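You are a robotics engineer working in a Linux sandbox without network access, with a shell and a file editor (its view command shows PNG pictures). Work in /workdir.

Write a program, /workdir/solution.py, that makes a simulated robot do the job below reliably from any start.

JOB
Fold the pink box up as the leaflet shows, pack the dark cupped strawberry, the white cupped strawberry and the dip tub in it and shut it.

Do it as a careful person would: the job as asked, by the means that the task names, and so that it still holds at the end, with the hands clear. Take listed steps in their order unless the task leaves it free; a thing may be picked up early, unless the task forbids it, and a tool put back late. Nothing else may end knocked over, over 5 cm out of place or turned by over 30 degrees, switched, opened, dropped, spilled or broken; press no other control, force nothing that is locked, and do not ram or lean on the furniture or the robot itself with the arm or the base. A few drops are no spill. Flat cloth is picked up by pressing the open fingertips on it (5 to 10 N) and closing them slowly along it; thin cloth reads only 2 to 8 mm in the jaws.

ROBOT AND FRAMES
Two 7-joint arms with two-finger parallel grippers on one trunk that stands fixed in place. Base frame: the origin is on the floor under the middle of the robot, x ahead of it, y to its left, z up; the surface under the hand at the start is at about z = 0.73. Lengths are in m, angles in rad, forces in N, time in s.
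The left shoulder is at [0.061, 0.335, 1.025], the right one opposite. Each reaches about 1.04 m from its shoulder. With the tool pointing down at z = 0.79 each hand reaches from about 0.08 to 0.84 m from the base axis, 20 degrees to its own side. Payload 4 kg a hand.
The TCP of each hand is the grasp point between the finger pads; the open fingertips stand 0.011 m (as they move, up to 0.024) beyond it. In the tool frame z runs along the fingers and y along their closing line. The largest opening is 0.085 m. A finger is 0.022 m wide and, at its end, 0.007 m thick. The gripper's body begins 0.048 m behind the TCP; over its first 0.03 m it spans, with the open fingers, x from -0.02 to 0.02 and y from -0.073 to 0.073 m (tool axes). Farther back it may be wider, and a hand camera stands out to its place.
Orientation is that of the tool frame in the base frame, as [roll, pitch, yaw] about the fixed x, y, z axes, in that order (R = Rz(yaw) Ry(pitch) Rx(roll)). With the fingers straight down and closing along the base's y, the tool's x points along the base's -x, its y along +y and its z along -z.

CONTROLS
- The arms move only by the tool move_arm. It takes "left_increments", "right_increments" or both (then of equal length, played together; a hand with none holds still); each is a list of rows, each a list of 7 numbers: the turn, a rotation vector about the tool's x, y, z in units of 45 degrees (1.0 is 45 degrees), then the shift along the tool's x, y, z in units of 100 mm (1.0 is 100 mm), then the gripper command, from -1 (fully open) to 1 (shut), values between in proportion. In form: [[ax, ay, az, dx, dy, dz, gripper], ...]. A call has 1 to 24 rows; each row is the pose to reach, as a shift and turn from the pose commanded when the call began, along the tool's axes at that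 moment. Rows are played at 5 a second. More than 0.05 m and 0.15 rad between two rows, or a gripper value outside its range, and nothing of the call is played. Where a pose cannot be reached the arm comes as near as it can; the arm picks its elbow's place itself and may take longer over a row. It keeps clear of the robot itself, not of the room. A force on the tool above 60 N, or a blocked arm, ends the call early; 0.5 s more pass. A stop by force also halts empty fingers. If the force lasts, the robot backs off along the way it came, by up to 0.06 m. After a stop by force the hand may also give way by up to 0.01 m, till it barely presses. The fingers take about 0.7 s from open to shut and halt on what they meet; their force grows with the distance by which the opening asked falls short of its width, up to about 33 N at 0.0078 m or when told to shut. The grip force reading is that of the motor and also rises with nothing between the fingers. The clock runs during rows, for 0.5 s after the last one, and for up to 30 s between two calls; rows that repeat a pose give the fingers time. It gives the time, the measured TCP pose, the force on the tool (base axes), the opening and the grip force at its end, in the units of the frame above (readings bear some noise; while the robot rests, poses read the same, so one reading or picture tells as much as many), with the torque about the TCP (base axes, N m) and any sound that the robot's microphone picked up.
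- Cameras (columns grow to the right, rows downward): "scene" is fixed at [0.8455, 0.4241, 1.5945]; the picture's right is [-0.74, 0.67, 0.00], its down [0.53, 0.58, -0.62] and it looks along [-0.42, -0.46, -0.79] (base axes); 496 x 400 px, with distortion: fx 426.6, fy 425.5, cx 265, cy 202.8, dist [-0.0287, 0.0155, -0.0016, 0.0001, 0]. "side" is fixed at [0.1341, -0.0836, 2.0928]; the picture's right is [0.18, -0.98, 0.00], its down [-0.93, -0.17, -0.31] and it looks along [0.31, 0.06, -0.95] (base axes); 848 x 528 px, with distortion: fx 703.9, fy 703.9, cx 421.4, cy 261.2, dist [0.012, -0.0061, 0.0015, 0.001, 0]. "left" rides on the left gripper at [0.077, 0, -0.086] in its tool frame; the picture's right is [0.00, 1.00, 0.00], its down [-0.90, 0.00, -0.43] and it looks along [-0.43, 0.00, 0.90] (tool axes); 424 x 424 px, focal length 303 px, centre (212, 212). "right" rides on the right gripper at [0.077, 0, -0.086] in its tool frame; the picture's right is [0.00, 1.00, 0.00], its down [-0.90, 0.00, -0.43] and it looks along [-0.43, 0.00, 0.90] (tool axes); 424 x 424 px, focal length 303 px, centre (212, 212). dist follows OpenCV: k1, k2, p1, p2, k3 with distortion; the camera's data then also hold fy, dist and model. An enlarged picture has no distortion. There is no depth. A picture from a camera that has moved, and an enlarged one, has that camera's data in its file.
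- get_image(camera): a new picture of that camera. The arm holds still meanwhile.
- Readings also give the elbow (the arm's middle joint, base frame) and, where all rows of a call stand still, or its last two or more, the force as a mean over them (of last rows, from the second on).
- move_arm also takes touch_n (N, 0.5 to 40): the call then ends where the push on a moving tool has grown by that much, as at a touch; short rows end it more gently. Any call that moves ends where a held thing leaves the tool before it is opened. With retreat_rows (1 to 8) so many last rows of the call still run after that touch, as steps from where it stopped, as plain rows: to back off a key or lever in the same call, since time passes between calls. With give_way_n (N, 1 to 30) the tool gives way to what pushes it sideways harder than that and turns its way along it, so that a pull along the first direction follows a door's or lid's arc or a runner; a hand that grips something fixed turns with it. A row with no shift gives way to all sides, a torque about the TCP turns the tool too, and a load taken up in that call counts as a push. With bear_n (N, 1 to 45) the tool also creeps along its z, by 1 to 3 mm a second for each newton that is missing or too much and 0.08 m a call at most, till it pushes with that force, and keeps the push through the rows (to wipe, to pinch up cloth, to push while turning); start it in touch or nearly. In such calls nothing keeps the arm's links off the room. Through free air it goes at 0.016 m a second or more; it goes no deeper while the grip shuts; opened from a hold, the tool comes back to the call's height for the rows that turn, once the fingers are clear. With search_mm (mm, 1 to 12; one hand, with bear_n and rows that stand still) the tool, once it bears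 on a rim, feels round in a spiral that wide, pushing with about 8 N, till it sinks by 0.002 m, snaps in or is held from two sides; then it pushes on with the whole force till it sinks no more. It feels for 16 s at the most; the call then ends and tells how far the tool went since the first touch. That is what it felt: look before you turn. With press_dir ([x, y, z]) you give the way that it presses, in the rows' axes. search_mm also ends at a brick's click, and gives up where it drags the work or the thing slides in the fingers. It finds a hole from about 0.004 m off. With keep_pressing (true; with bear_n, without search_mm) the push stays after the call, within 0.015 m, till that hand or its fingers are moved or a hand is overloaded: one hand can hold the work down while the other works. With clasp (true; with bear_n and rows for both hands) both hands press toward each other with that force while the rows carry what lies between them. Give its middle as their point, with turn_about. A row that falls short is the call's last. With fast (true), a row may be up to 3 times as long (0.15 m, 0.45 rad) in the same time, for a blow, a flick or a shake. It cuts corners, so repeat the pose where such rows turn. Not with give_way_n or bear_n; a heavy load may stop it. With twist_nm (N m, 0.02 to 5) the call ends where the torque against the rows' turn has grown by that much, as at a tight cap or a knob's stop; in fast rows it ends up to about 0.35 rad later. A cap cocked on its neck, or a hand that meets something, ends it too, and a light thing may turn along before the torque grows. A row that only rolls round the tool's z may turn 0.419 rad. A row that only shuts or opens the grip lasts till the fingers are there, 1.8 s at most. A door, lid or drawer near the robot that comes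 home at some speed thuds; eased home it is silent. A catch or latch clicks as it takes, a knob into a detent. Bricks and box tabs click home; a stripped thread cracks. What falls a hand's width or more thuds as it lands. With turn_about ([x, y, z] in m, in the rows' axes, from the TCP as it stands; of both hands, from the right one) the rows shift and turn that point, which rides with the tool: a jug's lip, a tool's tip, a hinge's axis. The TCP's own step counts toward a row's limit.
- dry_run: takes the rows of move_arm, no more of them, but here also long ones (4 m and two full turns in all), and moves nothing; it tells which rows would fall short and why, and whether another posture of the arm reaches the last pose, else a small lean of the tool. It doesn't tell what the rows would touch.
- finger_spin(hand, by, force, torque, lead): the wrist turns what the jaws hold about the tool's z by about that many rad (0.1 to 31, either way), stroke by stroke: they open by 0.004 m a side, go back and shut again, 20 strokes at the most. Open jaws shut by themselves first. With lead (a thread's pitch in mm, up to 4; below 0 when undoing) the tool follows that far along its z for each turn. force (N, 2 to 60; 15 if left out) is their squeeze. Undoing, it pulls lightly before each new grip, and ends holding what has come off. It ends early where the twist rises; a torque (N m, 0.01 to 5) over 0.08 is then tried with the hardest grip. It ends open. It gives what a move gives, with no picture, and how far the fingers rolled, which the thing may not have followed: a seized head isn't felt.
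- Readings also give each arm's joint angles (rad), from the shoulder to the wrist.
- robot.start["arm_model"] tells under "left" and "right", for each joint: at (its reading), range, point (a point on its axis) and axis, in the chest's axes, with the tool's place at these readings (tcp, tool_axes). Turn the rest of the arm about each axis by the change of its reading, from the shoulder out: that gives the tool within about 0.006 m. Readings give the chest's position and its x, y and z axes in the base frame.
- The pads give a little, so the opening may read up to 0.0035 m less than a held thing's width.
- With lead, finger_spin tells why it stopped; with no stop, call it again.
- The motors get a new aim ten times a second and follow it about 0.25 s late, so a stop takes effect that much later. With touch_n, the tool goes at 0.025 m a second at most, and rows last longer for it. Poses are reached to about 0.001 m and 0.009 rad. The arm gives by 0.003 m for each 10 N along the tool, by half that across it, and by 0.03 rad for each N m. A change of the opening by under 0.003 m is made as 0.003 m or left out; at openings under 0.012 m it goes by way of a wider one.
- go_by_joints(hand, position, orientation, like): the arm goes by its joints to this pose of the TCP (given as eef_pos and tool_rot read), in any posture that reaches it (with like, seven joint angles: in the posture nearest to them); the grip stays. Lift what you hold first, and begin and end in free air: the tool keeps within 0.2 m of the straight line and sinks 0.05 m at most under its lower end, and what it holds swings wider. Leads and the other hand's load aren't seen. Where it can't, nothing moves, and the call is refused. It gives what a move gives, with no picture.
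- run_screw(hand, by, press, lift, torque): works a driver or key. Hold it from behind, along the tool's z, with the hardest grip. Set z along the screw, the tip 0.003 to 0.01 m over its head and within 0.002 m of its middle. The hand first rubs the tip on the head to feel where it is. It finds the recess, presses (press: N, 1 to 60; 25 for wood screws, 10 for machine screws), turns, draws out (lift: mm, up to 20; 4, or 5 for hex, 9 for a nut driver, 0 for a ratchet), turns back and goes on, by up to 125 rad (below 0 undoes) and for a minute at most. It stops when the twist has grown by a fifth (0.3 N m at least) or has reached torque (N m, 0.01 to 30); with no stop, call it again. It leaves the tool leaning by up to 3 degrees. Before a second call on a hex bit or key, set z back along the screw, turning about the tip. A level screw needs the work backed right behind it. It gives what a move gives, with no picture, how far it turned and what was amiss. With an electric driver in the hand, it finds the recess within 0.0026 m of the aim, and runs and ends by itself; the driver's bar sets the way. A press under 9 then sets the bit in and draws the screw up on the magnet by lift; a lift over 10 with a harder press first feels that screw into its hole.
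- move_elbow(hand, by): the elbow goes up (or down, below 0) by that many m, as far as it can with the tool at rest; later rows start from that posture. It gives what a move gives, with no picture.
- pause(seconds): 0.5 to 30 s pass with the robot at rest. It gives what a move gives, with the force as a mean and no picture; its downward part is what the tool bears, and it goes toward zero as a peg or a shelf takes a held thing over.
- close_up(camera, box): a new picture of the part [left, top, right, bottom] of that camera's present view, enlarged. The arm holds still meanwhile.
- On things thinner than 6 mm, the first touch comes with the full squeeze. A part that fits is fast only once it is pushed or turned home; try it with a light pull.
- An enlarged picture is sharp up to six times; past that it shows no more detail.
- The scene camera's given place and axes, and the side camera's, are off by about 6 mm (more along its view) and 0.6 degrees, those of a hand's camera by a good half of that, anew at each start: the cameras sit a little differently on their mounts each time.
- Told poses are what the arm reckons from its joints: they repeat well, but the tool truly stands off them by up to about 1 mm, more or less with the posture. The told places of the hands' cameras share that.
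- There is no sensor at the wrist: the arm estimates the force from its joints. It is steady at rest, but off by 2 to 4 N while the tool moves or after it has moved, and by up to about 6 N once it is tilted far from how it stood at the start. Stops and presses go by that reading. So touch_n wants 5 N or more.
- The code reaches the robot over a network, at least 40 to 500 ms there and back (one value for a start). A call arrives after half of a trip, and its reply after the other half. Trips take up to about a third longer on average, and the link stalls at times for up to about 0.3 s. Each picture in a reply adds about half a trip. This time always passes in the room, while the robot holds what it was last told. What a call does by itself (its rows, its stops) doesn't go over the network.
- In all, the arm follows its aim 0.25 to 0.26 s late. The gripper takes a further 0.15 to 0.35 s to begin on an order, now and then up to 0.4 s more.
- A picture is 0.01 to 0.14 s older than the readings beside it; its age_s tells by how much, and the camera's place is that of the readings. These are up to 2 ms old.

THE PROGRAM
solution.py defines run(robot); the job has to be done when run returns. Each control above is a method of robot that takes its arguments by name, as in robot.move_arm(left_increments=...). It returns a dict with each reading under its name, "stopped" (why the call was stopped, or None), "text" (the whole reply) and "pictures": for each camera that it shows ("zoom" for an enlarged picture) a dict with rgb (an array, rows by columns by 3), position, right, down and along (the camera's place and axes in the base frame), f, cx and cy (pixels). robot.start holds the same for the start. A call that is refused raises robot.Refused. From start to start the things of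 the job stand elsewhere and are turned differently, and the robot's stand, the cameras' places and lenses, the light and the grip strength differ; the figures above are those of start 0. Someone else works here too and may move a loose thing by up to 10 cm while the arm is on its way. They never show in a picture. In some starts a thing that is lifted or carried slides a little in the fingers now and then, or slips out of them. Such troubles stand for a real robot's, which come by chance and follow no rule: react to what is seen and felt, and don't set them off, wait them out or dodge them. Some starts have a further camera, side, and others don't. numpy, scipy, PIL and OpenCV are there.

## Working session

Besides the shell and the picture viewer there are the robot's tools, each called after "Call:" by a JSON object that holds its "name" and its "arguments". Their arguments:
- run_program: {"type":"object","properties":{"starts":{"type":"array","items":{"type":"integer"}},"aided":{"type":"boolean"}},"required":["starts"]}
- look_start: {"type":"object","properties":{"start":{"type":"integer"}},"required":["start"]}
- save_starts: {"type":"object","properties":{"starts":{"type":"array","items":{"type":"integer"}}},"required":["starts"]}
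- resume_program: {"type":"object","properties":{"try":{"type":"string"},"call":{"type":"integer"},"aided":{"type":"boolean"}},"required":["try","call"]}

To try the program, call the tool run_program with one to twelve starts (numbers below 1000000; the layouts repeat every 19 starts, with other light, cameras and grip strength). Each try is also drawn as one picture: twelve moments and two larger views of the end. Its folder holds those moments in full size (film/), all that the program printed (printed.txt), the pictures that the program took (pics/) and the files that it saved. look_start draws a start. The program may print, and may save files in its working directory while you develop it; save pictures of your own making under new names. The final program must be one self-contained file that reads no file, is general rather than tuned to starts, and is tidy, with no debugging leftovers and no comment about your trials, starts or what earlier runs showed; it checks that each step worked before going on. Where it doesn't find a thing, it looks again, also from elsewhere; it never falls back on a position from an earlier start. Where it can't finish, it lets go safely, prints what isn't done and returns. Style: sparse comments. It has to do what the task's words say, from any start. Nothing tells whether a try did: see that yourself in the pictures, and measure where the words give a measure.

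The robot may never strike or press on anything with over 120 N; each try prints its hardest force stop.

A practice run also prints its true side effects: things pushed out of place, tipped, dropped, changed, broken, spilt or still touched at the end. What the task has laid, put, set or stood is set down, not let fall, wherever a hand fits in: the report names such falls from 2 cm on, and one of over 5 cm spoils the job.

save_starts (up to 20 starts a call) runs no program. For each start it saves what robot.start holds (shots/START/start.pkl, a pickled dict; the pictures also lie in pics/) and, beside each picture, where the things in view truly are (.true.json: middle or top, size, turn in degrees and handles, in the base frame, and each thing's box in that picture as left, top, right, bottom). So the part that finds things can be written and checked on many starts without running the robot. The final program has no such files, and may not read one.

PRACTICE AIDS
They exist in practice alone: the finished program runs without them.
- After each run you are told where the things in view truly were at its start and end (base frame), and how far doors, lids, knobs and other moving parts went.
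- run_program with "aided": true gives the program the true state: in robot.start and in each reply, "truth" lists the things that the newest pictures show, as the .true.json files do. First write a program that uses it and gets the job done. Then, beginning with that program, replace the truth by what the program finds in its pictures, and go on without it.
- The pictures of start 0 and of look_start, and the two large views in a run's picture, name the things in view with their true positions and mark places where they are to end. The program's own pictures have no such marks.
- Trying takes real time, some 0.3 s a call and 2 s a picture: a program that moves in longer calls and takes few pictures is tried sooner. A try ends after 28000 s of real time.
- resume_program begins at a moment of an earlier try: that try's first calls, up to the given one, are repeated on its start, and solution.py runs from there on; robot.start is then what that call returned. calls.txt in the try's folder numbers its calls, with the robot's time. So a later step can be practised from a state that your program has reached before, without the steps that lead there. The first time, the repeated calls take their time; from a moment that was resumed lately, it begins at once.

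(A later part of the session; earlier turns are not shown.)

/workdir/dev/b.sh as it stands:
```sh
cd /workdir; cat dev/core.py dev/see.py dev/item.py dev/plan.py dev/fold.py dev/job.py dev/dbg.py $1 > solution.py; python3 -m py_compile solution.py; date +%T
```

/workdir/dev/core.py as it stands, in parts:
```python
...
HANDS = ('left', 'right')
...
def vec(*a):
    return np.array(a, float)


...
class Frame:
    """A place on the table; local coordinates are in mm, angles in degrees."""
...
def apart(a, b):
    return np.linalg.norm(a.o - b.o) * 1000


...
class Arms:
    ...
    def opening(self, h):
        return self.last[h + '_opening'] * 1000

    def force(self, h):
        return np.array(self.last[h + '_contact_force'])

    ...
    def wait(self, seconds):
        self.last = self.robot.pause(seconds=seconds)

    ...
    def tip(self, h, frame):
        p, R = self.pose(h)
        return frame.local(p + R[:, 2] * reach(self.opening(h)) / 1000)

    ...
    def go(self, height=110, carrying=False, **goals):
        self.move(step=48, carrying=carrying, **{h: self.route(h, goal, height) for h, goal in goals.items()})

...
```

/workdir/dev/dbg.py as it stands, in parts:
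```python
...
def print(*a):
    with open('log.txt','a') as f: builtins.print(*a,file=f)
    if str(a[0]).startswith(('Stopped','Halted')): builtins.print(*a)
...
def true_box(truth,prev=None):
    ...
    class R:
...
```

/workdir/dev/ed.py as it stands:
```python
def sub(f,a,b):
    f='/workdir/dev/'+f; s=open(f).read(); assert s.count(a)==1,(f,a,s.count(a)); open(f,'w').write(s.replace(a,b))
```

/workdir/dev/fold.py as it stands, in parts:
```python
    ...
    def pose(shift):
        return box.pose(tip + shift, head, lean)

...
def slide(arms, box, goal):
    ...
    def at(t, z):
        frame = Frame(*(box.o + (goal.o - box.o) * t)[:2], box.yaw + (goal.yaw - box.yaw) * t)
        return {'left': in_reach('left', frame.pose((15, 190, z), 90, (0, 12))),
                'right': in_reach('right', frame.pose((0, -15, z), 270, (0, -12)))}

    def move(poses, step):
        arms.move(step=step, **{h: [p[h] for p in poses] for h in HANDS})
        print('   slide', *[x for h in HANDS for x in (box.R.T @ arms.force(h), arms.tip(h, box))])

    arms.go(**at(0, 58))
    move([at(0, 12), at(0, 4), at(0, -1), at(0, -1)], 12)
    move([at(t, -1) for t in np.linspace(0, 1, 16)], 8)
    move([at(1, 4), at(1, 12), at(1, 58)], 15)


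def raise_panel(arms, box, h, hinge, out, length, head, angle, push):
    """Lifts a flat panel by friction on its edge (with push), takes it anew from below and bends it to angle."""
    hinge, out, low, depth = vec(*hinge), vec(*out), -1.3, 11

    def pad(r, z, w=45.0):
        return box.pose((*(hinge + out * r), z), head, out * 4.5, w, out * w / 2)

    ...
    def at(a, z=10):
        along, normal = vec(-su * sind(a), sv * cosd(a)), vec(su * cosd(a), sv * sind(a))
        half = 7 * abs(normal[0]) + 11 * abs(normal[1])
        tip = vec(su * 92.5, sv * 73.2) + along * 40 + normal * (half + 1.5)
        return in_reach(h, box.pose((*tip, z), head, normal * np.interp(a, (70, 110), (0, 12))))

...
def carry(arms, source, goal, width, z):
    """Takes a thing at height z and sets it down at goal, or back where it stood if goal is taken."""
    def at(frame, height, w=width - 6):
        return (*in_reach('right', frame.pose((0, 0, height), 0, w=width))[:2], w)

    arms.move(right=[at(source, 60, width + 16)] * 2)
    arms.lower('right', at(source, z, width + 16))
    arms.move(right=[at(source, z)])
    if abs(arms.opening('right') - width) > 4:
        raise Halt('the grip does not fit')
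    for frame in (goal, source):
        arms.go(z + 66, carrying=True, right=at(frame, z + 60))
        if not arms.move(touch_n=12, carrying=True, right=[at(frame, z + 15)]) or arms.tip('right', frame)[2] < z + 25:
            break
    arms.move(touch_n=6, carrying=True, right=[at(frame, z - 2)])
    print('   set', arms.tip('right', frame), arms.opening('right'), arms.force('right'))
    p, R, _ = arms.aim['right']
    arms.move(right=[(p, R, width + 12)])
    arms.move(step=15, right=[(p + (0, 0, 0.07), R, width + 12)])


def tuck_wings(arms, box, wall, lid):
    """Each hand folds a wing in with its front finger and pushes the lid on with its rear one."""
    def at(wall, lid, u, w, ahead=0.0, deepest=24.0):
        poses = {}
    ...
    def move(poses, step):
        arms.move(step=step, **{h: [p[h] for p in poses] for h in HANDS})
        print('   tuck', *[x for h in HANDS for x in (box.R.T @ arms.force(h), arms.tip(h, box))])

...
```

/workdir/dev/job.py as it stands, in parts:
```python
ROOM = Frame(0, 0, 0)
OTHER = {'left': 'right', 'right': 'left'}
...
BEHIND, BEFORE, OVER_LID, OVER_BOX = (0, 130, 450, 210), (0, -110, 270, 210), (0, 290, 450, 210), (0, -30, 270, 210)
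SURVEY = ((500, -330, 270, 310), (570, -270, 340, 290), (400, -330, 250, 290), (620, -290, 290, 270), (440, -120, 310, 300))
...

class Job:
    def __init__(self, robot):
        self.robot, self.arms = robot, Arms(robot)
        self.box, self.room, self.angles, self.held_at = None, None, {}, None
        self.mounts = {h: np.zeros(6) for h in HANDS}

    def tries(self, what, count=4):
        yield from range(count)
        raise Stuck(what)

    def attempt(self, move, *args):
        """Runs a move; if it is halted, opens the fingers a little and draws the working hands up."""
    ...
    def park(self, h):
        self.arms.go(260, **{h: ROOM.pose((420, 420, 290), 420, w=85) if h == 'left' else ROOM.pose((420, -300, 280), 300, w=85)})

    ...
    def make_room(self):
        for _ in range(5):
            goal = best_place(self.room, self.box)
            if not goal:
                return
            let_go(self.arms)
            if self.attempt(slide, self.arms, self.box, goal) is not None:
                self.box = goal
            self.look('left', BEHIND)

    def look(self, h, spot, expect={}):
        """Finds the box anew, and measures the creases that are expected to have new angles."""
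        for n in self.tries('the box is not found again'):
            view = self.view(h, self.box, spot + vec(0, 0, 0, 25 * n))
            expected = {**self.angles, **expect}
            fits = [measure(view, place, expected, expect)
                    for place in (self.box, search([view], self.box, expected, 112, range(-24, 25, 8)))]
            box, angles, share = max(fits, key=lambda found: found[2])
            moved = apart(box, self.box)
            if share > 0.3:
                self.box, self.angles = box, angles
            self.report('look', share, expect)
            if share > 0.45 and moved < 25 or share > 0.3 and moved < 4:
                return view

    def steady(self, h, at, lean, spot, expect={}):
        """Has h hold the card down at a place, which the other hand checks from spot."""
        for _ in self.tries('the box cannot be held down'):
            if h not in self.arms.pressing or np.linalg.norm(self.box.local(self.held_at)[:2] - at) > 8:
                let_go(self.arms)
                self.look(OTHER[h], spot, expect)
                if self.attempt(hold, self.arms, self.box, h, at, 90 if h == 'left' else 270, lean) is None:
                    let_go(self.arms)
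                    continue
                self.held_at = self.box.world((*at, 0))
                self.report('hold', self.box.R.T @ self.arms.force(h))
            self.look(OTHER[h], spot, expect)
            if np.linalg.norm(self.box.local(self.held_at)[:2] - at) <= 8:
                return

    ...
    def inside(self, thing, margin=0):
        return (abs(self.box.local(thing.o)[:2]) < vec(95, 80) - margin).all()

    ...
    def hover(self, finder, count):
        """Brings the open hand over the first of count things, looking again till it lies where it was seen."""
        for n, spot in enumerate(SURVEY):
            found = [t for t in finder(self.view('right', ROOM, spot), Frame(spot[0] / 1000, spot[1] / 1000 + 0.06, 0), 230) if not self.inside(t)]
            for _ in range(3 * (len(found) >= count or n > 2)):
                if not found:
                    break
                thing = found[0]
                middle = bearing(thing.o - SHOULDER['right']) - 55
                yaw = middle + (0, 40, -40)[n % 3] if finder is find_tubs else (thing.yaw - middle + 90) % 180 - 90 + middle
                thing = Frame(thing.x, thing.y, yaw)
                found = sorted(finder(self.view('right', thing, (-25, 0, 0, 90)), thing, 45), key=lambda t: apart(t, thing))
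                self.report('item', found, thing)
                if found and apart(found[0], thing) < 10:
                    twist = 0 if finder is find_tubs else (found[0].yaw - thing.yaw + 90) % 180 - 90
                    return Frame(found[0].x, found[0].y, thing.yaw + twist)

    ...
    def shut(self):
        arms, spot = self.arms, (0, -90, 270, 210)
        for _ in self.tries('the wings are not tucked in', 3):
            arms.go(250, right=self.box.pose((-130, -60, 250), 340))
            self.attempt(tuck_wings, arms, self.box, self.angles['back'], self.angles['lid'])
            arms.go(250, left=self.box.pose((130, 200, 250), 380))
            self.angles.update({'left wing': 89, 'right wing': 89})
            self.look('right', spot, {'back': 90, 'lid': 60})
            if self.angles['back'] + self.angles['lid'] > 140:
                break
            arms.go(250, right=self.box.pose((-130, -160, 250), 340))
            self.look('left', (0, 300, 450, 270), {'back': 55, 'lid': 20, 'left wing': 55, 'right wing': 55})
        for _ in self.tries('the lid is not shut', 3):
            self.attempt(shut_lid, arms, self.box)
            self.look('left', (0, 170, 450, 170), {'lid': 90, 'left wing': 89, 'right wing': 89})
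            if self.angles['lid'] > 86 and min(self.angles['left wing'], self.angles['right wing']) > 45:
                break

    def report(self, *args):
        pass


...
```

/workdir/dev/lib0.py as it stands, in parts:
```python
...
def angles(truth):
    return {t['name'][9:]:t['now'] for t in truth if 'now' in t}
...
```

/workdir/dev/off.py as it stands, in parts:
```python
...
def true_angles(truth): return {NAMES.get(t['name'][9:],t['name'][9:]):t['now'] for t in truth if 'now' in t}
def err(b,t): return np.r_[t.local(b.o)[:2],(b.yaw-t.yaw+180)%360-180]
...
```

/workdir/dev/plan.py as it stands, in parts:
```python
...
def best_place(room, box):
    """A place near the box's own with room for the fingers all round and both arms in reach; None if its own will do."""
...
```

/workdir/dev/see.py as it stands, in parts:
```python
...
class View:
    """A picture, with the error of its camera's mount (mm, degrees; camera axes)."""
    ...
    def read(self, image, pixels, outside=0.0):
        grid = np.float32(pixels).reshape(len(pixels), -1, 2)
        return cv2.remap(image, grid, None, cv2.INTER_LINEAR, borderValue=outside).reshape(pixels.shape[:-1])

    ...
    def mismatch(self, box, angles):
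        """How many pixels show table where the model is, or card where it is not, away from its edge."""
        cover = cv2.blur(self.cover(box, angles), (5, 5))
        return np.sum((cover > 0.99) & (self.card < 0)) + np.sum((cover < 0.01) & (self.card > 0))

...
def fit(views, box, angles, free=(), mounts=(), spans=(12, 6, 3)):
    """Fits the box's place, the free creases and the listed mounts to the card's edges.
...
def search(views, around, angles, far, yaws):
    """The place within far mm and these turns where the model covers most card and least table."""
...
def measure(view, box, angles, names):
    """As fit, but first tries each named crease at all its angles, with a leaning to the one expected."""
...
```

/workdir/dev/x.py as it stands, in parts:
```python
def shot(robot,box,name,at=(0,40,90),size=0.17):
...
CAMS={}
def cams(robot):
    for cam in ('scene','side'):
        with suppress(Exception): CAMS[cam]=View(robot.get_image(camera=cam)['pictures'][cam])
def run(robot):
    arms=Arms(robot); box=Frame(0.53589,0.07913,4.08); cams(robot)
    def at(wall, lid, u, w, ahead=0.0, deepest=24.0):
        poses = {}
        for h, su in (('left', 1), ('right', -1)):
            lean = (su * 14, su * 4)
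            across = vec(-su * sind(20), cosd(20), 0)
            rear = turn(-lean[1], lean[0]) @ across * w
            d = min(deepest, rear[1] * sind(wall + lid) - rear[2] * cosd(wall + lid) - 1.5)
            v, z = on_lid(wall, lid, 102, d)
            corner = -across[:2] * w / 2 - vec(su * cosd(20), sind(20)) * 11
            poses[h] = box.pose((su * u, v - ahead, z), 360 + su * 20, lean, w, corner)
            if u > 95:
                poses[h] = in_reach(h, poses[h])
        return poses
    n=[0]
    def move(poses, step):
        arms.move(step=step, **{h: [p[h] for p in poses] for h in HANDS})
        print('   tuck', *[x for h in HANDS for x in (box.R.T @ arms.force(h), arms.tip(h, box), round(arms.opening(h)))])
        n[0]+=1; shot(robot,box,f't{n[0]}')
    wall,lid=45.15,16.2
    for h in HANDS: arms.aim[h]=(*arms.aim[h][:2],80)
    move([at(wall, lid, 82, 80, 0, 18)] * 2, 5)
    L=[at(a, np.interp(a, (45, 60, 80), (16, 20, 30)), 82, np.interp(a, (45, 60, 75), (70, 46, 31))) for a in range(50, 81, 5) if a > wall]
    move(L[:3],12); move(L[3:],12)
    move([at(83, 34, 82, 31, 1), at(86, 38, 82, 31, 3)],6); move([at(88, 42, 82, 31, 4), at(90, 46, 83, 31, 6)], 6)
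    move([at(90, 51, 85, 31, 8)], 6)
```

```bash
cd /workdir; python3 - <<'E'
exec(open('dev/ed.py').read())
sub('job.py','''    def look(self, h, spot, expect={}):
        """Finds the box anew, and measures the creases that are expected to have new angles."""
        for n in self.tries('the box is not found again'):
            view = self.view(h, self.box, spot + vec(0, 0, 0, 25 * n))
            expected = {**self.angles, **expect}
            fits = [measure(view, place, expected, expect)
                    for place in (self.box, search([view], self.box, expected, 112, range(-24, 25, 8)))]
''','''    def look(self, h, spot, *guesses):
        """Finds the box anew, and measures the creases of whichever guess at their new angles fits best."""
        for n in self.tries('the box is not found again'):
            view, fits = self.view(h, self.box, spot + vec(0, 0, 0, 25 * n)), []
            for guess in guesses or [{}]:
                expected = {**self.angles, **guess}
                for place in (self.box, search([view], self.box, expected, 112, range(-24, 25, 8))):
                    fits.append(measure(view, place, expected, guess))
''')
sub('job.py',"self.report('look', share, expect)","self.report('look', share, *guesses)")
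sub('job.py','''        for n, spot in enumerate(SURVEY):
            found = [t for t in finder(self.view('right', ROOM, spot), Frame(spot[0] / 1000, spot[1] / 1000 + 0.06, 0), 230) if not self.inside(t)]
''','''        earlier = []
        for n, spot in enumerate(SURVEY):
            seen = finder(self.view('right', ROOM, spot), Frame(spot[0] / 1000, spot[1] / 1000 + 0.06, 0), 230)
            # A print on the leaflet shifts with the viewpoint; a thing on the table does not.
            found = [t for t in seen if not self.inside(t) and any(apart(t, other) < 12 for other in earlier)]
            self.report('survey', [(t.o[:2] * 1000).round().tolist() for t in seen], len(found))
            earlier += seen
''')
sub('job.py','''            self.angles.update({'left wing': 89, 'right wing': 89})
            self.look('right', spot, {'back': 90, 'lid': 60})
            if self.angles['back'] + self.angles['lid'] > 140:
                break
            arms.go(250, right=self.box.pose((-130, -160, 250), 340))
            self.look('left', (0, 300, 450, 270), {'back': 55, 'lid': 20, 'left wing': 55, 'right wing': 55})
''','''            self.look('right', spot, TUCKED, OPEN)
            if self.angles['back'] + self.angles['lid'] > 135:
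                break
            arms.go(250, right=self.box.pose((-130, -160, 250), 340))
            self.look('left', (0, 300, 450, 270), OPEN)
''')
sub('job.py','''

class Job:''','''OPEN, TUCKED, SHUT = ({'back': back, 'lid': lid, 'left wing': wings, 'right wing': wings}
                      for back, lid, wings in ((45, 20, 58), (90, 60, 89), (90, 90, 89)))


class Job:''')
sub('job.py',"{'lid': 90, 'left wing': 89, 'right wing': 89})","SHUT, TUCKED)")
sub('fold.py','''    def move(poses, step):
        arms.move(step=step, **{h: [p[h] for p in poses] for h in HANDS})
        print('   tuck', *[x for h in HANDS for x in (box.R.T @ arms.force(h), arms.tip(h, box))])

    arms.go(250, **at(wall, lid, 128, 80, 0, 18))
    move([at(wall, lid, 82, 80, 0, 18)] * 2, 5)
    move([at(a, np.interp(a, (45, 60, 80), (16, 20, 30)), 82, np.interp(a, (45, 60, 75), (70, 46, 31)))
          for a in range(50, 81, 5) if a > wall], 12)
    move([at(83, 34, 82, 31, 1), at(86, 38, 82, 31, 3), at(88, 42, 82, 31, 4), at(90, 46, 83, 31, 6)], 6)
    move([at(90, 51, 85, 31, 8), at(90, 56, 87, 31, 9)] + [at(90, 60, 91, 31, 9)] * 2, 6)
    move([at(90, 54, 100, 44, 9, 12), at(90, 54, 130, 44, 9, 12)], 6)
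''','''    def move(poses, step):
        arms.move(step=step, **{h: [p[h] for p in poses] for h in HANDS})
        print('   tuck', *[x for h in HANDS for x in (box.R.T @ arms.force(h), arms.tip(h, box))])
        return sum(arms.force(h)[2] for h in HANDS)

    arms.go(250, **at(wall, lid, 128, 80, 0, 18))
    move([at(wall, lid, 81, 80, 0, 18)] * 2, 5)
    free = move([at(a, np.interp(a, (45, 60, 80), (16, 20, 30)), np.interp(a, (60, 80), (81, 79.5)), np.interp(a, (45, 60, 75), (70, 46, 31)))
                 for a in range(50, 81, 5) if a > wall or a == 80], 12)
    # A wing that meets the top of a side wall pushes the hands up.
    lid = 42
    if move([at(83, 34, 79.5, 31, 1), at(86, 38, 79.5, 31, 3), at(88, 42, 79.5, 31, 4), at(90, 46, 80, 31, 6), at(90, 49, 81, 31, 7)], 6) < free + 14:
        move([at(90, 52, 84, 31, 8), at(90, 56, 87, 31, 9)] + [at(90, 60, 91, 31, 9)] * 2, 6)
        lid = 54
    move([at(90, lid, 100, 44, 9, 12), at(90, lid, 130, 44, 9, 12)], 6)
''')
E
cat > /tmp/t.py <<'E'
exec(open('/workdir/dev/off.py').read())
OPEN, TUCKED, SHUT = ({'back': back, 'lid': lid, 'left wing': wings, 'right wing': wings} for back, lid, wings in ((45, 20, 58), (90, 60, 89), (90, 90, 89)))
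for run,n,G in [('061_start31',48,(TUCKED,OPEN)),('061_start31',50,(TUCKED,OPEN)),('061_start26',53,(TUCKED,OPEN)),('061_start32',51,(TUCKED,OPEN)),('061_start35',47,(TUCKED,OPEN)),('061_start44',48,(TUCKED,OPEN)),('061_start26',54,(SHUT,TUCKED)),('061_start32',52,(SHUT,TUCKED)),('061_start35',48,(SHUT,TUCKED)),('061_start44',49,(SHUT,TUCKED))]:
    d=pickle.load(open(f'/workdir/runs/{run}/v{n:03d}.pkl','rb')); v=View(d['pic'],d['mount']); box=Frame(*d['box']); tb=true_box(d['truth']); t0=time.time()
    for g in G:
        ex={**d['angles'],**g}
        for place in (box,search([v],box,ex,112,range(-24,25,8))):
            b,a,sh=measure(v,place,ex,g); print(run,n,round(sh,2),err(b,tb) if tb else '',[round(a[k]) for k in g],round(v.mismatch(b,a)))
    print(round(time.time()-t0,1),[true_angles(d['truth']).get(k) for k in g])
E
python3 /tmp/t.py
```

```text
061_start31 48 0.32 [ 3.64 13.04 -0.91] [39, 56, 78, 81] 2069
061_start31 48 0.23 [  6.15 116.22  -4.7 ] [71, 56, 49, 52] 17634
061_start31 48 0.35 [ 2.81  4.   -2.66] [43, 17, 35, 61] 475
061_start31 48 0.69 [ 0.97 -0.81 -0.23] [44, 19, 69, 51] 37
1.2 [None, 22.6, 65.4, 53.5]
061_start31 50 0.36 [ 3.02 10.37 -2.52] [27, 40, 27, 56] 1674
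061_start31 50 0.31 [ 21.64 146.56 -29.63] [59, 61, 60, 74] 20793
061_start31 50 0.41 [ 3.56  9.3  -0.33] [56, 22, 71, 72] 1268
061_start31 50 0.42 [3.35 8.45 0.24] [54, 23, 72, 67] 1117
1.1 [None, 22.6, 65.4, 53.5]
061_start26 53 0.84 [0.35 0.12 0.2 ] [91, 60, 51, 88] 1743
061_start26 53 0.8 [-0.01  0.23  0.2 ] [91, 60, 87, 86] 1746
061_start26 53 0.84 [-0.08  0.37  0.12] [91, 59, 55, 50] 1744
061_start26 53 0.89 [0.14 0.62 0.13] [93, 57, 51, 49] 1742
1.0 [None, 60.4, 89.5, 89.5]
061_start32 51 0.84 [-0.33 -0.38 -0.52] [91, 58, 88, 87] 3
061_start32 51 0.83 [-0.33 -0.42 -0.52] [91, 58, 89, 87] 3
061_start32 51 0.9 [-0.46 -0.34 -0.53] [92, 58, 50, 45] 0
061_start32 51 0.91 [-0.34 -0.37 -0.55] [92, 58, 48, 45] 0
1.0 [None, 59.1, 89.5, 89.4]
061_start35 47 0.83 [ 0.41  0.39 -0.25] [92, 58, 88, 88] 2156
061_start35 47 0.84 [ 0.4   0.39 -0.23] [91, 59, 88, 88] 2156
061_start35 47 0.88 [ 0.38  0.64 -0.11] [93, 58, 51, 50] 2155
061_start35 47 0.89 [ 0.7   0.49 -0.08] [92, 59, 51, 95] 2155
1.0 [None, 59.9, 89.5, 89.2]
061_start44 48 0.86 [-0.95 -0.22 -0.14] [92, 59, 88, 87] 2875
061_start44 48 0.87 [-0.97 -0.23 -0.14] [92, 59, 88, 87] 2875
061_start44 48 0.9 [-0.99 -0.16 -0.06] [93, 58, 51, 51] 2875
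061_start44 48 0.9 [-0.86 -0.3  -0.  ] [92, 59, 51, 51] 2875
1.0 [None, 60.6, 89.5, 89.5]
061_start26 54 0.98 [ 0.44  0.42 -0.1 ] [91, 88, 90, 90] 0
061_start26 54 0.98 [ 0.44  0.42 -0.1 ] [91, 88, 90, 90] 0
061_start26 54 0.9 [0.62 1.07 0.01] [111, 69, 90, 90] 1
061_start26 54 0.88 [ 0.57  0.73 -0.17] [100, 79, 90, 90] 2
1.0 [None, 90.3, 88.0, 88.0]
061_start32 52 0.98 [-0.64 -1.47  0.18] [90, 90, 90, 90] 0
061_start32 52 0.98 [-0.64 -1.47  0.18] [90, 90, 90, 90] 0
061_start32 52 0.88 [-0.66 -1.26  0.19] [98, 81, 90, 90] 0
061_start32 52 0.88 [-0.78 -1.2   0.1 ] [100, 79, 90, 68] 0
1.0 [None, 90.3, 88.0, 87.9]
061_start35 48 0.92 [ 0.86 -1.06  0.06] [92, 86, 90, 90] 759
061_start35 48 0.97 [ 0.86 -1.26  0.06] [90, 89, 90, 90] 763
061_start35 48 0.82 [ 0.88 -0.79  0.05] [98, 81, 90, 90] 767
061_start35 48 0.82 [ 0.79 -0.74 -0.09] [101, 78, 90, 68] 776
1.0 [None, 90.8, 88.0, 87.9]
061_start44 49 0.97 [-0.23 -0.92  0.01] [89, 90, 90, 90] 1097
061_start44 49 0.97 [-0.23 -0.92  0.01] [89, 90, 90, 90] 1097
061_start44 49 0.84 [-0.34 -0.65  0.03] [101, 78, 90, 90] 1098
061_start44 49 0.78 [-0.26 -0.48  0.01] [111, 75, 90, 90] 1099
0.9 [None, 91.0, 88.0, 88.0]
```

```bash
cd /workdir; sed -i 's/for place in (box,search(\[v\],box,ex,112,range(-24,25,8))):/for place in (box,fit([v],search([v],box,ex,112,range(-24,25,8)),ex,spans=(16,8,4))[0]):/' /tmp/t.py; sed -i "s/('061_start31',50,(TUCKED,OPEN)),/('061_start31',49,(TUCKED,OPEN)),('061_start31',50,(TUCKED,OPEN)),('061_start31',51,(TUCKED,OPEN)),/" /tmp/t.py; python3 /tmp/t.py | head -30
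```

```text
061_start31 48 0.32 [ 3.64 13.04 -0.91] [39, 56, 78, 81] 2069
061_start31 48 0.2 [  6.7  102.12  -5.41] [70, 55, 49, 59] 15681
061_start31 48 0.35 [ 2.81  4.   -2.66] [43, 17, 35, 61] 475
061_start31 48 0.7 [ 0.97 -0.79 -0.21] [44, 19, 69, 52] 33
1.3 [None, 22.6, 65.4, 53.5]
061_start31 49 0.18 [ 3.81  9.56 -6.94] [25, 64, 13, 88] 3087
061_start31 49 0.23 [ 13.36 101.76 -17.22] [62, 57, 40, 81] 16827
061_start31 49 0.37 [ 3.89 12.21 -0.91] [56, 21, 70, 72] 1620
061_start31 49 0.64 [ 0.93 -0.88 -0.19] [45, 20, 70, 53] 221
1.3 [None, 22.6, 65.4, 53.5]
061_start31 50 0.36 [ 3.02 10.37 -2.52] [27, 40, 27, 56] 1674
061_start31 50 0.18 [ 27.46 135.2  -21.22] [59, 61, 50, 88] 20056
061_start31 50 0.41 [ 3.56  9.3  -0.33] [56, 22, 71, 72] 1268
061_start31 50 0.7 [ 0.93 -0.72 -0.22] [44, 22, 64, 53] 538
1.3 [None, 22.6, 65.4, 53.5]
061_start31 51 0.44 [ 3.59  4.66 -2.  ] [29, 35, 30, 57] 1303
061_start31 51 0.22 [ 14.74 100.3  -17.12] [54, 57, 35, 84] 14296
061_start31 51 0.42 [ 3.99 10.63 -0.21] [58, 19, 67, 71] 1823
061_start31 51 0.76 [ 1.2  -0.81 -0.07] [44, 23, 66, 53] 978
1.3 [None, 22.6, 65.4, 53.5]
061_start26 53 0.84 [0.35 0.12 0.2 ] [91, 60, 51, 88] 1743
061_start26 53 0.84 [0.03 0.29 0.12] [91, 59, 87, 86] 1746
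061_start26 53 0.84 [-0.08  0.37  0.12] [91, 59, 55, 50] 1744
061_start26 53 0.81 [0.41 0.35 0.3 ] [92, 59, 45, 50] 1745
1.2 [None, 60.4, 89.5, 89.5]
061_start32 51 0.84 [-0.33 -0.38 -0.52] [91, 58, 88, 87] 3
061_start32 51 0.83 [-0.33 -0.43 -0.53] [91, 58, 89, 87] 3
061_start32 51 0.9 [-0.46 -0.34 -0.53] [92, 58, 50, 45] 0
061_start32 51 0.91 [-0.33 -0.36 -0.53] [92, 58, 48, 45] 0
1.2 [None, 59.1, 89.5, 89.4]
```

```bash
cd /workdir; python3 - <<'E'
exec(open('dev/ed.py').read())
sub('job.py','''                for place in (self.box, search([view], self.box, expected, 112, range(-24, 25, 8))):
                    fits.append(measure(view, place, expected, guess))
''','''                rough = search([view], self.box, expected, 112, range(-24, 25, 8))
                fits += [measure(view, place, expected, guess) for place in (self.box, fit([view], rough, expected, spans=(16, 8, 4))[0])]
''')
s=open('dev/x.py').read()
s=s[:s.index('def run(')]
open('dev/xlib.py','w').write(s+'''def restore(robot,run,n):
    job=Job(robot)
    for i in range(1,n+1):
        d=pickle.load(open(f'/workdir/runs/{run}/v{i:03d}.pkl','rb')); job.mounts[d['hand']][:]=d['mount']
    job.box=Frame(*d['box']); job.angles=d['angles']
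    return job
def truth(robot,box,name):
    cams(robot) if not CAMS else 0; shot(robot,box,name)
''')
open('dev/x.py','w').write('''def run(robot):
    job=restore(robot,'061_start31',48)
    job.look('right',(0,-90,270,210),TUCKED,OPEN)
    job.arms.go(250, right=job.box.pose((-130, -160, 250), 340))
    job.look('left', (0, 300, 450, 270), OPEN)
    job.shut()
    for h in HANDS: job.park(h)
    truth(robot,job.box,'a'); job.arms.wait(30); truth(robot,job.box,'b')
''')
E
sh dev/b.sh "dev/xlib.py dev/x.py"
```

```text
04:56:40
```

Call:
{"name": "resume_program", "arguments": {"try": "061_start31", "call": 288, "aided": true}}

```text
start 31: the program ran to its end; ended at 704 s after 35 calls; force stops 0; side effects: none; picture: runs/063_start31/film.png
truly, at the start (base frame, m): pink box middle [0.54, 0.007, 0.731], turned 12.0 degrees; dark cupped strawberry middle [0.673, -0.204, 0.752], turned 103.0 degrees; pink box inside top [0.54, 0.009, 0.733], turned 12.0 degrees; white cupped strawberry middle [0.688, -0.272, 0.752], turned 103.0 degrees; dip tub middle [0.704, -0.34, 0.749], turned 13.0 degrees; pink box back wall middle [0.52, 0.106, 0.731], turned to -0.0 degrees (shut 90.0, open 0.0); pink box right back ear middle [0.634, 0.129, 0.731], turned to 0.0 degrees (shut 90.0, open 0.0); pink box right side middle [0.654, 0.03, 0.731], turned to 0.0 degrees (shut 90.0, open 0.0); pink box lid middle [0.501, 0.2, 0.731], turned to 0.0 degrees (shut 90.0, open 0.0); pink box left back ear middle [0.407, 0.083, 0.731], turned to 0.0 degrees (shut 90.0, open 0.0); pink box left side middle [0.427, -0.016, 0.731], turned to -0.0 degrees (shut 90.0, open 0.0); pink box right lid wing middle [0.604, 0.225, 0.731], turned to 0.0 degrees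 (shut 90.0, open 0.0); pink box front wall middle [0.561, -0.092, 0.731], turned to -0.0 degrees (shut 90.0, open 0.0); pink box left lid wing middle [0.397, 0.182, 0.731], turned to 0.0 degrees (shut 90.0, open 0.0); pink box wall top middle [0.566, -0.119, 0.731], turned to -0.0 degrees (shut 90.0, open 0.0); pink box right front ear middle [0.675, -0.07, 0.731], turned to -0.0 degrees (shut 90.0, open 0.0)
truly, at the end (base frame, m): pink box middle [0.532, 0.037, 0.731], turned 8.0 degrees; pink box inside top [0.532, 0.038, 0.733], turned 8.0 degrees; pink box wall top middle [0.542, -0.036, 0.781], turned to 86.1 degrees (shut 90.0, open 0.0); pink box front wall middle [0.542, -0.04, 0.756], turned to 89.4 degrees (shut 90.0, open 0.0); order tray middle [0.689, -0.272, 0.735], turned 13.0 degrees; pink box inner wall middle [0.541, -0.033, 0.757], turned to 93.1 degrees (shut 90.0, open 0.0); pink box lid flap middle [0.541, -0.029, 0.756], turned to 89.1 degrees (shut 90.0, open 0.0); pink box left lid wing middle [0.445, 0.027, 0.76], turned to 88.0 degrees (shut 90.0, open 0.0); pink box left side middle [0.442, 0.024, 0.756], turned to 91.0 degrees (shut 90.0, open 0.0); pink box left back ear middle [0.459, 0.101, 0.755], turned to 90.1 degrees (shut 90.0, open 0.0); pink box back wall middle [0.522, 0.112, 0.756], turned to 90.5 degrees (shut 90.0, open 0.0); pink box lid middle [0.531, 0.041, 0.778], turned to 91.2 degrees (shut 90.0, open 0.0)
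truly, parts that move: pink box back wall turns from 90 (shut) to 0 (open) degrees: -0 at the start, -0 to 90.5 on the way, 90.5 at the end; pink box right back ear turns from 90 (shut) to 0 (open) degrees: 0 at the start, 0 to 90.9 on the way, 90.6 at the end; pink box right side turns from 90 (shut) to 0 (open) degrees: 0 at the start, 0 to 91.4 on the way, 89.4 at the end; pink box lid turns from 90 (shut) to 0 (open) degrees: 0 at the start, 0 to 91.2 on the way, 91.2 at the end; pink box left back ear turns from 90 (shut) to 0 (open) degrees: 0 at the start, 0 to 90.1 on the way, 90.1 at the end; pink box left side turns from 90 (shut) to 0 (open) degrees: -0 at the start, -0 to 91.4 on the way, 91 at the end; pink box right lid wing turns from 90 (shut) to 0 (open) degrees: 0 at the start, 0 to 106.4 on the way, 87.8 at the end; pink box front wall turns from 90 (shut) to 0 (open) degrees: -0 at the start, -0 to 90.3 on the way, 89.4 at the end
```

```bash
cd /workdir; cat runs/063_start31/log.txt | sed -E 's/  +/ /g; s/\[ /[/g'
```

```text
612 v1 look 0.70 err [1.4 -0.9 -0.1] back=45/nan lid=19/23 lw=67/65 rw=52/54
619 v2 look 0.81 err [1.2 -1.7 0.1] back=43/44 lid=23/23 lw=65/65 rw=55/54
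 tuck [6.6 -0.2 1.2] [79.7 177.4 134. ] [-8. 0.7 1.6] [-82. 178.9 139.4]
 tuck [5.6 0.6 0.4] [86.1 45.6 135.1] [-5.2 3.3 1.1] [-87.2 45.9 137.6]
 tuck [5.4 -0.9 2.8] [87. -2.5 104.1] [-5.9 1. 3.3] [-87. -2. 102.9]
 tuck [0.2 -0.4 3.4] [95.2 -9.8 88. ] [-2.6 0.5 2.1] [-96.1 -11.7 87.1]
 tuck [-0.6 2. 0.6] [131.9 1.7 98.2] [-0.4 1.1 0.5] [-132.4 2. 102.2]
644 v3 look 0.79 MOVED [0.3 -18.4 0.7] err [0.8 -0.3 0.3] back=86/86 lid=57/57 lw=90/89 rw=89/87
 shut [-1. 0.8 3.8] [-0.2 -18.4 53.1]
665 v4 look 0.97 err [1. -1.2 -0.3] inner=89/93 back=89/90 lid=91/91 lw=90/88 rw=90/88
 a scene [-1.1 1.2 0.3] lf=89 llw=88 ls=91 bw=90 lid=91
 a side [-1.1 1.2 0.3] lf=89 llw=88 ls=91 bw=90 lid=91
 b scene [-1.1 1.2 0.3] lf=89 llw=88 ls=91 bw=90 lid=91
 b side [-1.1 1.2 0.3] lf=89 llw=88 ls=91 bw=90 lid=91
```

```bash
cd /workdir; python3 - <<'E'
exec(open('dev/ed.py').read())
sub('fold.py','''    for frame in (goal, source):
        arms.go(z + 66, carrying=True, right=at(frame, z + 60))
        if not arms.move(touch_n=12, carrying=True, right=[at(frame, z + 15)]) or arms.tip('right', frame)[2] < z + 25:
            break
    arms.move(touch_n=6, carrying=True, right=[at(frame, z - 2)])
    print('   set', arms.tip('right', frame), arms.opening('right'), arms.force('right'))
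    p, R, _ = arms.aim['right']
    arms.move(right=[(p, R, width + 12)])
    arms.move(step=15, right=[(p + (0, 0, 0.07), R, width + 12)])
''','''    try:
        for frame in (goal, source):
            arms.go(z + 66, carrying=True, right=at(frame, z + 60))
            if not arms.move(touch_n=12, carrying=True, right=[at(frame, z + 15)]) or arms.tip('right', frame)[2] < z + 25:
                break
    finally:
        p, R, w = arms.aim['right']
        if arms.opening('right') > width - 4:
            arms.move(touch_n=6, carrying=True, right=[(vec(*p[:2], at(source, z - 2)[0][2]), R, w)])
    print('   set', arms.tip('right', frame), arms.opening('right'), arms.force('right'))
    p, R, _ = arms.aim['right']
    arms.move(right=[(p, R, width + 12)])
    arms.move(step=15, right=[(p + (0, 0, 0.07), R, width + 12)])
''')
sub('job.py','''            goal = best_place(self.room, self.box)
            if not goal:
                return
''','''            goal = best_place(self.room, self.box)
            if not goal:
                break
''')
sub('job.py','''            self.look('left', BEHIND)

''','''            self.look('left', BEHIND)
        self.placed = self.box

''')
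sub('job.py','''                self.look(OTHER[h], spot, expect)
                if self.attempt(hold''','''                self.look(OTHER[h], spot, expect)
                if apart(self.box, self.placed) > 30 and self.angles.get('back', 0) < 6:
                    self.make_room()
                    self.look(OTHER[h], spot)
                if self.attempt(hold''')
sub('job.py','self.box, self.room, self.angles, self.held_at = None, None, {}, None','self.box = self.room = self.placed = self.held_at = None\n        self.angles = {}')
E
sh dev/b.sh
```

```text
05:00:26
```

Call:
{"name": "run_program", "arguments": {"starts": [1015,2005,3013,40009,50004,60020,700010,800027,900004,123456]}}

```text
start 1015: the program ran to its end; ended at 732 s after 312 calls; force stops 0; side effects: none; picture: runs/064_start1015/film.png
truly, at the start (base frame, m): pink box middle [0.468, 0.02, 0.731], turned -1.0 degrees; dark cupped strawberry middle [0.559, -0.22, 0.752], turned 45.0 degrees; pink box inside top [0.468, 0.022, 0.733], turned -1.0 degrees; white cupped strawberry middle [0.509, -0.269, 0.752], turned 45.0 degrees; dip tub middle [0.461, -0.319, 0.749], turned -45.0 degrees; order tray middle [0.51, -0.27, 0.735], turned -45.0 degrees; pink box back wall middle [0.469, 0.121, 0.731], turned to -0.0 degrees (shut 90.0, open 0.0); pink box left back ear middle [0.353, 0.122, 0.731], turned to 0.0 degrees (shut 90.0, open 0.0); pink box left side middle [0.352, 0.021, 0.731], turned to -0.0 degrees (shut 90.0, open 0.0); pink box right back ear middle [0.585, 0.12, 0.731], turned to 0.0 degrees (shut 90.0, open 0.0); pink box right side middle [0.584, 0.019, 0.731], turned to 0.0 degrees (shut 90.0, open 0.0); pink box lid middle [0.47, 0.217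, 0.731], turned to 0.0 degrees (shut 90.0, open 0.0); pink box front wall middle [0.467, -0.081, 0.731], turned to -0.0 degrees (shut 90.0, open 0.0); pink box inner wall middle [0.466, -0.136, 0.731], turned to 0.0 degrees (shut 90.0, open 0.0); pink box left lid wing middle [0.364, 0.222, 0.731], turned to 0.0 degrees (shut 90.0, open 0.0); pink box wall top middle [0.467, -0.109, 0.731], turned to -0.0 degrees (shut 90.0, open 0.0)
truly, at the end (base frame, m): pink box middle [0.485, 0.025, 0.731], turned -2.0 degrees; dark cupped strawberry middle [0.534, 0.039, 0.751], turned 88.0 degrees; pink box inside top [0.485, 0.026, 0.733], turned -2.0 degrees; white cupped strawberry middle [0.434, 0.042, 0.751], turned 83.0 degrees; dip tub middle [0.484, 0.013, 0.748], turned 46.0 degrees; order tray middle [0.51, -0.27, 0.735], turned -45.0 degrees; pink box wall top middle [0.482, -0.049, 0.781], turned to 89.6 degrees (shut 90.0, open 0.0); pink box left front ear middle [0.42, -0.047, 0.755], turned to 89.6 degrees (shut 90.0, open 0.0); pink box front wall middle [0.482, -0.052, 0.756], turned to 89.4 degrees (shut 90.0, open 0.0); pink box inner wall middle [0.482, -0.045, 0.756], turned to 89.6 degrees (shut 90.0, open 0.0); pink box lid flap middle [0.482, -0.042, 0.757], turned to 89.3 degrees (shut 90.0, open 0.0); pink box right front ear middle [0.544, -0.051, 0.756], turned to 89.6 degrees (shut 90.0, open 0.0); pink box lid middle [0.485, 0.029, 0.779], turned to 91.0 degrees (shut 90.0, open 0.0); pink box left lid wing middle [0.397, 0.03, 0.76], turned to 88.0 degrees (shut 90.0, open 0.0); pink box left side middle [0.394, 0.028, 0.756], turned to 91.1 degrees (shut 90.0, open 0.0); pink box left back ear middle [0.424, 0.1, 0.755], turned to 90.1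 degrees (shut 90.0, open 0.0)
truly, parts that move: pink box back wall turns from 90 (shut) to 0 (open) degrees: -0 at the start, -0.2 to 90.5 on the way, 90.5 at the end; pink box left back ear turns from 90 (shut) to 0 (open) degrees: 0 at the start, -77.9 to 157.1 on the way, 90.1 at the end; pink box left side turns from 90 (shut) to 0 (open) degrees: -0 at the start, -0 to 160.8 on the way, 91.1 at the end; pink box right back ear turns from 90 (shut) to 0 (open) degrees: 0 at the start, -76.9 to 159 on the way, 91.5 at the end; pink box right side turns from 90 (shut) to 0 (open) degrees: 0 at the start, 0 to 160.4 on the way, 89.9 at the end; pink box lid turns from 90 (shut) to 0 (open) degrees: 0 at the start, -1.1 to 91 on the way, 91 at the end; pink box front wall turns from 90 (shut) to 0 (open) degrees: -0 at the start, -0 to 90.5 on the way, 89.4 at the end; pink box inner wall turns from 90 (shut) to 0 (open) degrees: 0 at the start, -1.6 to 109 on the way, 89.6 at the end

start 2005: the program ran to its end; ended at 654 s after 310 calls; force stops 0; side effects: none; picture: runs/064_start2005/film.png
truly, at the start (base frame, m): pink box middle [0.41, 0.06, 0.731], turned 5.0 degrees; dark cupped strawberry middle [0.526, -0.262, 0.752], turned -9.0 degrees; pink box inside top [0.41, 0.062, 0.733], turned 5.0 degrees; white cupped strawberry middle [0.457, -0.251, 0.752], turned -9.0 degrees; dip tub middle [0.388, -0.241, 0.749], turned -99.0 degrees; pink box right side middle [0.526, 0.071, 0.731], turned to 0.0 degrees (shut 90.0, open 0.0); pink box right back ear middle [0.516, 0.171, 0.731], turned to 0.0 degrees (shut 90.0, open 0.0); order tray middle [0.457, -0.252, 0.735], turned -99.0 degrees; box leaflet middle [0.763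, 0.093, 0.863], turned -71.0 degrees; pink box right front ear middle [0.535, -0.031, 0.731], turned to -0.0 degrees (shut 90.0, open 0.0); pink box back wall middle [0.401, 0.161, 0.731], turned to -0.0 degrees (shut 90.0, open 0.0); pink box right lid wing middle [0.497, 0.269, 0.731], turned to 0.0 degrees (shut 90.0, open 0.0); pink box front wall middle [0.42, -0.041, 0.731], turned to -0.0 degrees (shut 90.0, open 0.0); pink box wall top middle [0.422, -0.069, 0.731], turned to -0.0 degrees (shut 90.0, open 0.0); pink box inner wall middle [0.425, -0.096, 0.731], turned to -0.0 degrees (shut 90.0, open 0.0); pink box lid middle [0.392, 0.256, 0.731], turned to 0.0 degrees (shut 90.0, open 0.0)
truly, at the end (base frame, m): pink box middle [0.449, 0.089, 0.731], turned -7.0 degrees; dark cupped strawberry middle [0.501, 0.097, 0.751], turned 81.0 degrees; pink box inside top [0.449, 0.09, 0.733], turned -7.0 degrees; white cupped strawberry middle [0.403, 0.11, 0.751], turned 80.0 degrees; dip tub middle [0.449, 0.076, 0.748], turned -107.0 degrees; order tray middle [0.457, -0.252, 0.735], turned -99.0 degrees; pink box left back ear middle [0.396, 0.169, 0.756], turned to 90.2 degrees (shut 90.0, open 0.0); pink box back wall middle [0.459, 0.165, 0.756], turned to 90.5 degrees (shut 90.0, open 0.0); pink box right back ear middle [0.522, 0.153, 0.755], turned to 90.0 degrees (shut 90.0, open 0.0); pink box wall top middle [0.44, 0.016, 0.78], turned to 91.9 degrees (shut 90.0, open 0.0); pink box front wall middle [0.439, 0.013, 0.756], turned to 89.4 degrees (shut 90.0, open 0.0); pink box lid middle [0.45, 0.093, 0.778], turned to 91.3 degrees (shut 90.0, open 0.0); pink box right front ear middle [0.501, 0.008, 0.755], turned to 89.6 degrees (shut 90.0,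 open 0.0); pink box inner wall middle [0.44, 0.02, 0.756], turned to 87.2 degrees (shut 90.0, open 0.0); pink box lid flap middle [0.441, 0.023, 0.756], turned to 89.0 degrees (shut 90.0, open 0.0); pink box left front ear middle [0.378, 0.024, 0.756], turned to 89.6 degrees (shut 90.0, open 0.0)
truly, parts that move: pink box right side turns from 90 (shut) to 0 (open) degrees: 0 at the start, 0 to 160.1 on the way, 91.1 at the end; pink box right back ear turns from 90 (shut) to 0 (open) degrees: 0 at the start, -75.9 to 157.7 on the way, 90 at the end; pink box right front ear turns from 90 (shut) to 0 (open) degrees: -0 at the start, -76 to 158.9 on the way, 89.6 at the end; pink box back wall turns from 90 (shut) to 0 (open) degrees: -0 at the start, -0.2 to 90.5 on the way, 90.5 at the end; pink box right lid wing turns from 90 (shut) to 0 (open) degrees: 0 at the start, 0 to 108.7 on the way, 88 at the end; pink box front wall turns from 90 (shut) to 0 (open) degrees: -0 at the start, -0 to 90.6 on the way, 89.4 at the end; pink box wall top turns from 90 (shut) to 0 (open) degrees: -0 at the start, -0 to 98.3 on the way, 91.9 at the end; pink box inner wall turns from 90 (shut) to 0 (open) degrees: -0 at the start, -1.6 to 109.9 on the way, 87.2 at the end

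start 3013: the program ran to its end; ended at 436 s after 184 calls; force stops 0; side effects: none; picture: runs/064_start3013/film.png
truly, at the start (base frame, m): pink box middle [0.513, 0.109, 0.731], turned -2.0 degrees; dark cupped strawberry middle [0.663, -0.223, 0.752], turned -4.0 degrees; pink box inside top [0.513, 0.111, 0.733], turned -2.0 degrees; white cupped strawberry middle [0.593, -0.218, 0.752], turned -4.0 degrees; dip tub middle [0.523, -0.213, 0.749], turned -94.0 degrees; pink box back wall middle [0.516, 0.21, 0.731], turned to -0.0 degrees (shut 90.0, open 0.0); pink box lid middle [0.52, 0.306, 0.731], turned to 0.0 degrees (shut 90.0, open 0.0); pink box left back ear middle [0.4, 0.214, 0.731], turned to 0.0 degrees (shut 90.0, open 0.0); pink box right back ear middle [0.632, 0.205, 0.731], turned to 0.0 degrees (shut 90.0, open 0.0); pink box left lid wing middle [0.414, 0.313, 0.731], turned to 0.0 degrees (shut 90.0, open 0.0); pink box left side middle [0.396, 0.113, 0.731], turned to 0.0 degrees (shut 90.0, open 0.0); pink box right lid wing middle [0.625, 0.305, 0.731], turned to 0.0 degrees (shut 90.0, open 0.0); pink box right side middle [0.629, 0.105, 0.731], turned to 0.0 degrees (shut 90.0, open 0.0); pink box lid flap middle [0.523, 0.398, 0.731], turned to 0.0 degrees (shut 90.0, open 0.0); pink box front wall middle [0.509, 0.008, 0.731], turned to -0.0 degrees (shut 90.0, open 0.0); pink box left front ear middle [0.393, 0.011, 0.731], turned to -0.0 degrees (shut 90.0, open 0.0)
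truly, at the end (base frame, m): pink box middle [0.512, 0.106, 0.732], turned -2.0 degrees; dark cupped strawberry middle [0.663, -0.223, 0.752], turned -4.0 degrees; pink box inside top [0.512, 0.108, 0.733], turned -2.0 degrees; white cupped strawberry middle [0.593, -0.218, 0.752], turned -4.0 degrees; dip tub middle [0.523, -0.213, 0.749], turned -94.0 degrees; pink box lid flap middle [0.525, 0.395, 0.732], turned to 0.0 degrees (shut 90.0, open 0.0); pink box left lid wing middle [0.415, 0.311, 0.732], turned to 0.2 degrees (shut 90.0, open 0.0); pink box lid middle [0.521, 0.304, 0.731], turned to 0.0 degrees (shut 90.0, open 0.0); order tray middle [0.593, -0.219, 0.735], turned -94.0 degrees; pink box left back ear middle [0.452, 0.182, 0.755], turned to 90.7 degrees (shut 90.0, open 0.0); pink box back wall middle [0.517, 0.208, 0.732], turned to -0.0 degrees (shut 90.0, open 0.0); pink box right lid wing middle [0.626, 0.302, 0.732], turned to 0.3 degrees (shut 90.0, open 0.0); pink box right back ear middle [0.579, 0.177, 0.755], turned to 90.3 degrees (shut 90.0, open 0.0); pink box left side middle [0.421, 0.11, 0.756], turned to 91.5 degrees (shut 90.0, open 0.0); pink box wall top middle [0.509, 0.033, 0.781], turned to 88.9 degrees (shut 90.0, open 0.0); pink box left front ear middle [0.448, 0.036, 0.755], turned to 89.6 degrees (shut 90.0, open 0.0)
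truly, parts that move: pink box back wall turns from 90 (shut) to 0 (open) degrees: -0 at the start, -0.1 to 0.3 on the way, -0 at the end; pink box lid turns from 90 (shut) to 0 (open) degrees: 0 at the start, -0.3 to 0.1 on the way, 0 at the end; pink box left back ear turns from 90 (shut) to 0 (open) degrees: 0 at the start, -75.7 to 158.4 on the way, 90.7 at the end; pink box right back ear turns from 90 (shut) to 0 (open) degrees: 0 at the start, -75.3 to 157.4 on the way, 90.3 at the end; pink box left lid wing turns from 90 (shut) to 0 (open) degrees: 0 at the start, 0 to 0.2 on the way, 0.2 at the end; pink box left side turns from 90 (shut) to 0 (open) degrees: 0 at the start, 0 to 160.1 on the way, 91.5 at the end; pink box right lid wing turns from 90 (shut) to 0 (open) degrees: 0 at the start, 0 to 0.3 on the way, 0.3 at the end; pink box right side turns from 90 (shut) to 0 (open) degrees: 0 at the start, 0 to 159.9 on the way, 91.5 at the end
Halted: stopped in row 2 (right hand): the arm was blocked; the commanded pose is now the measured one
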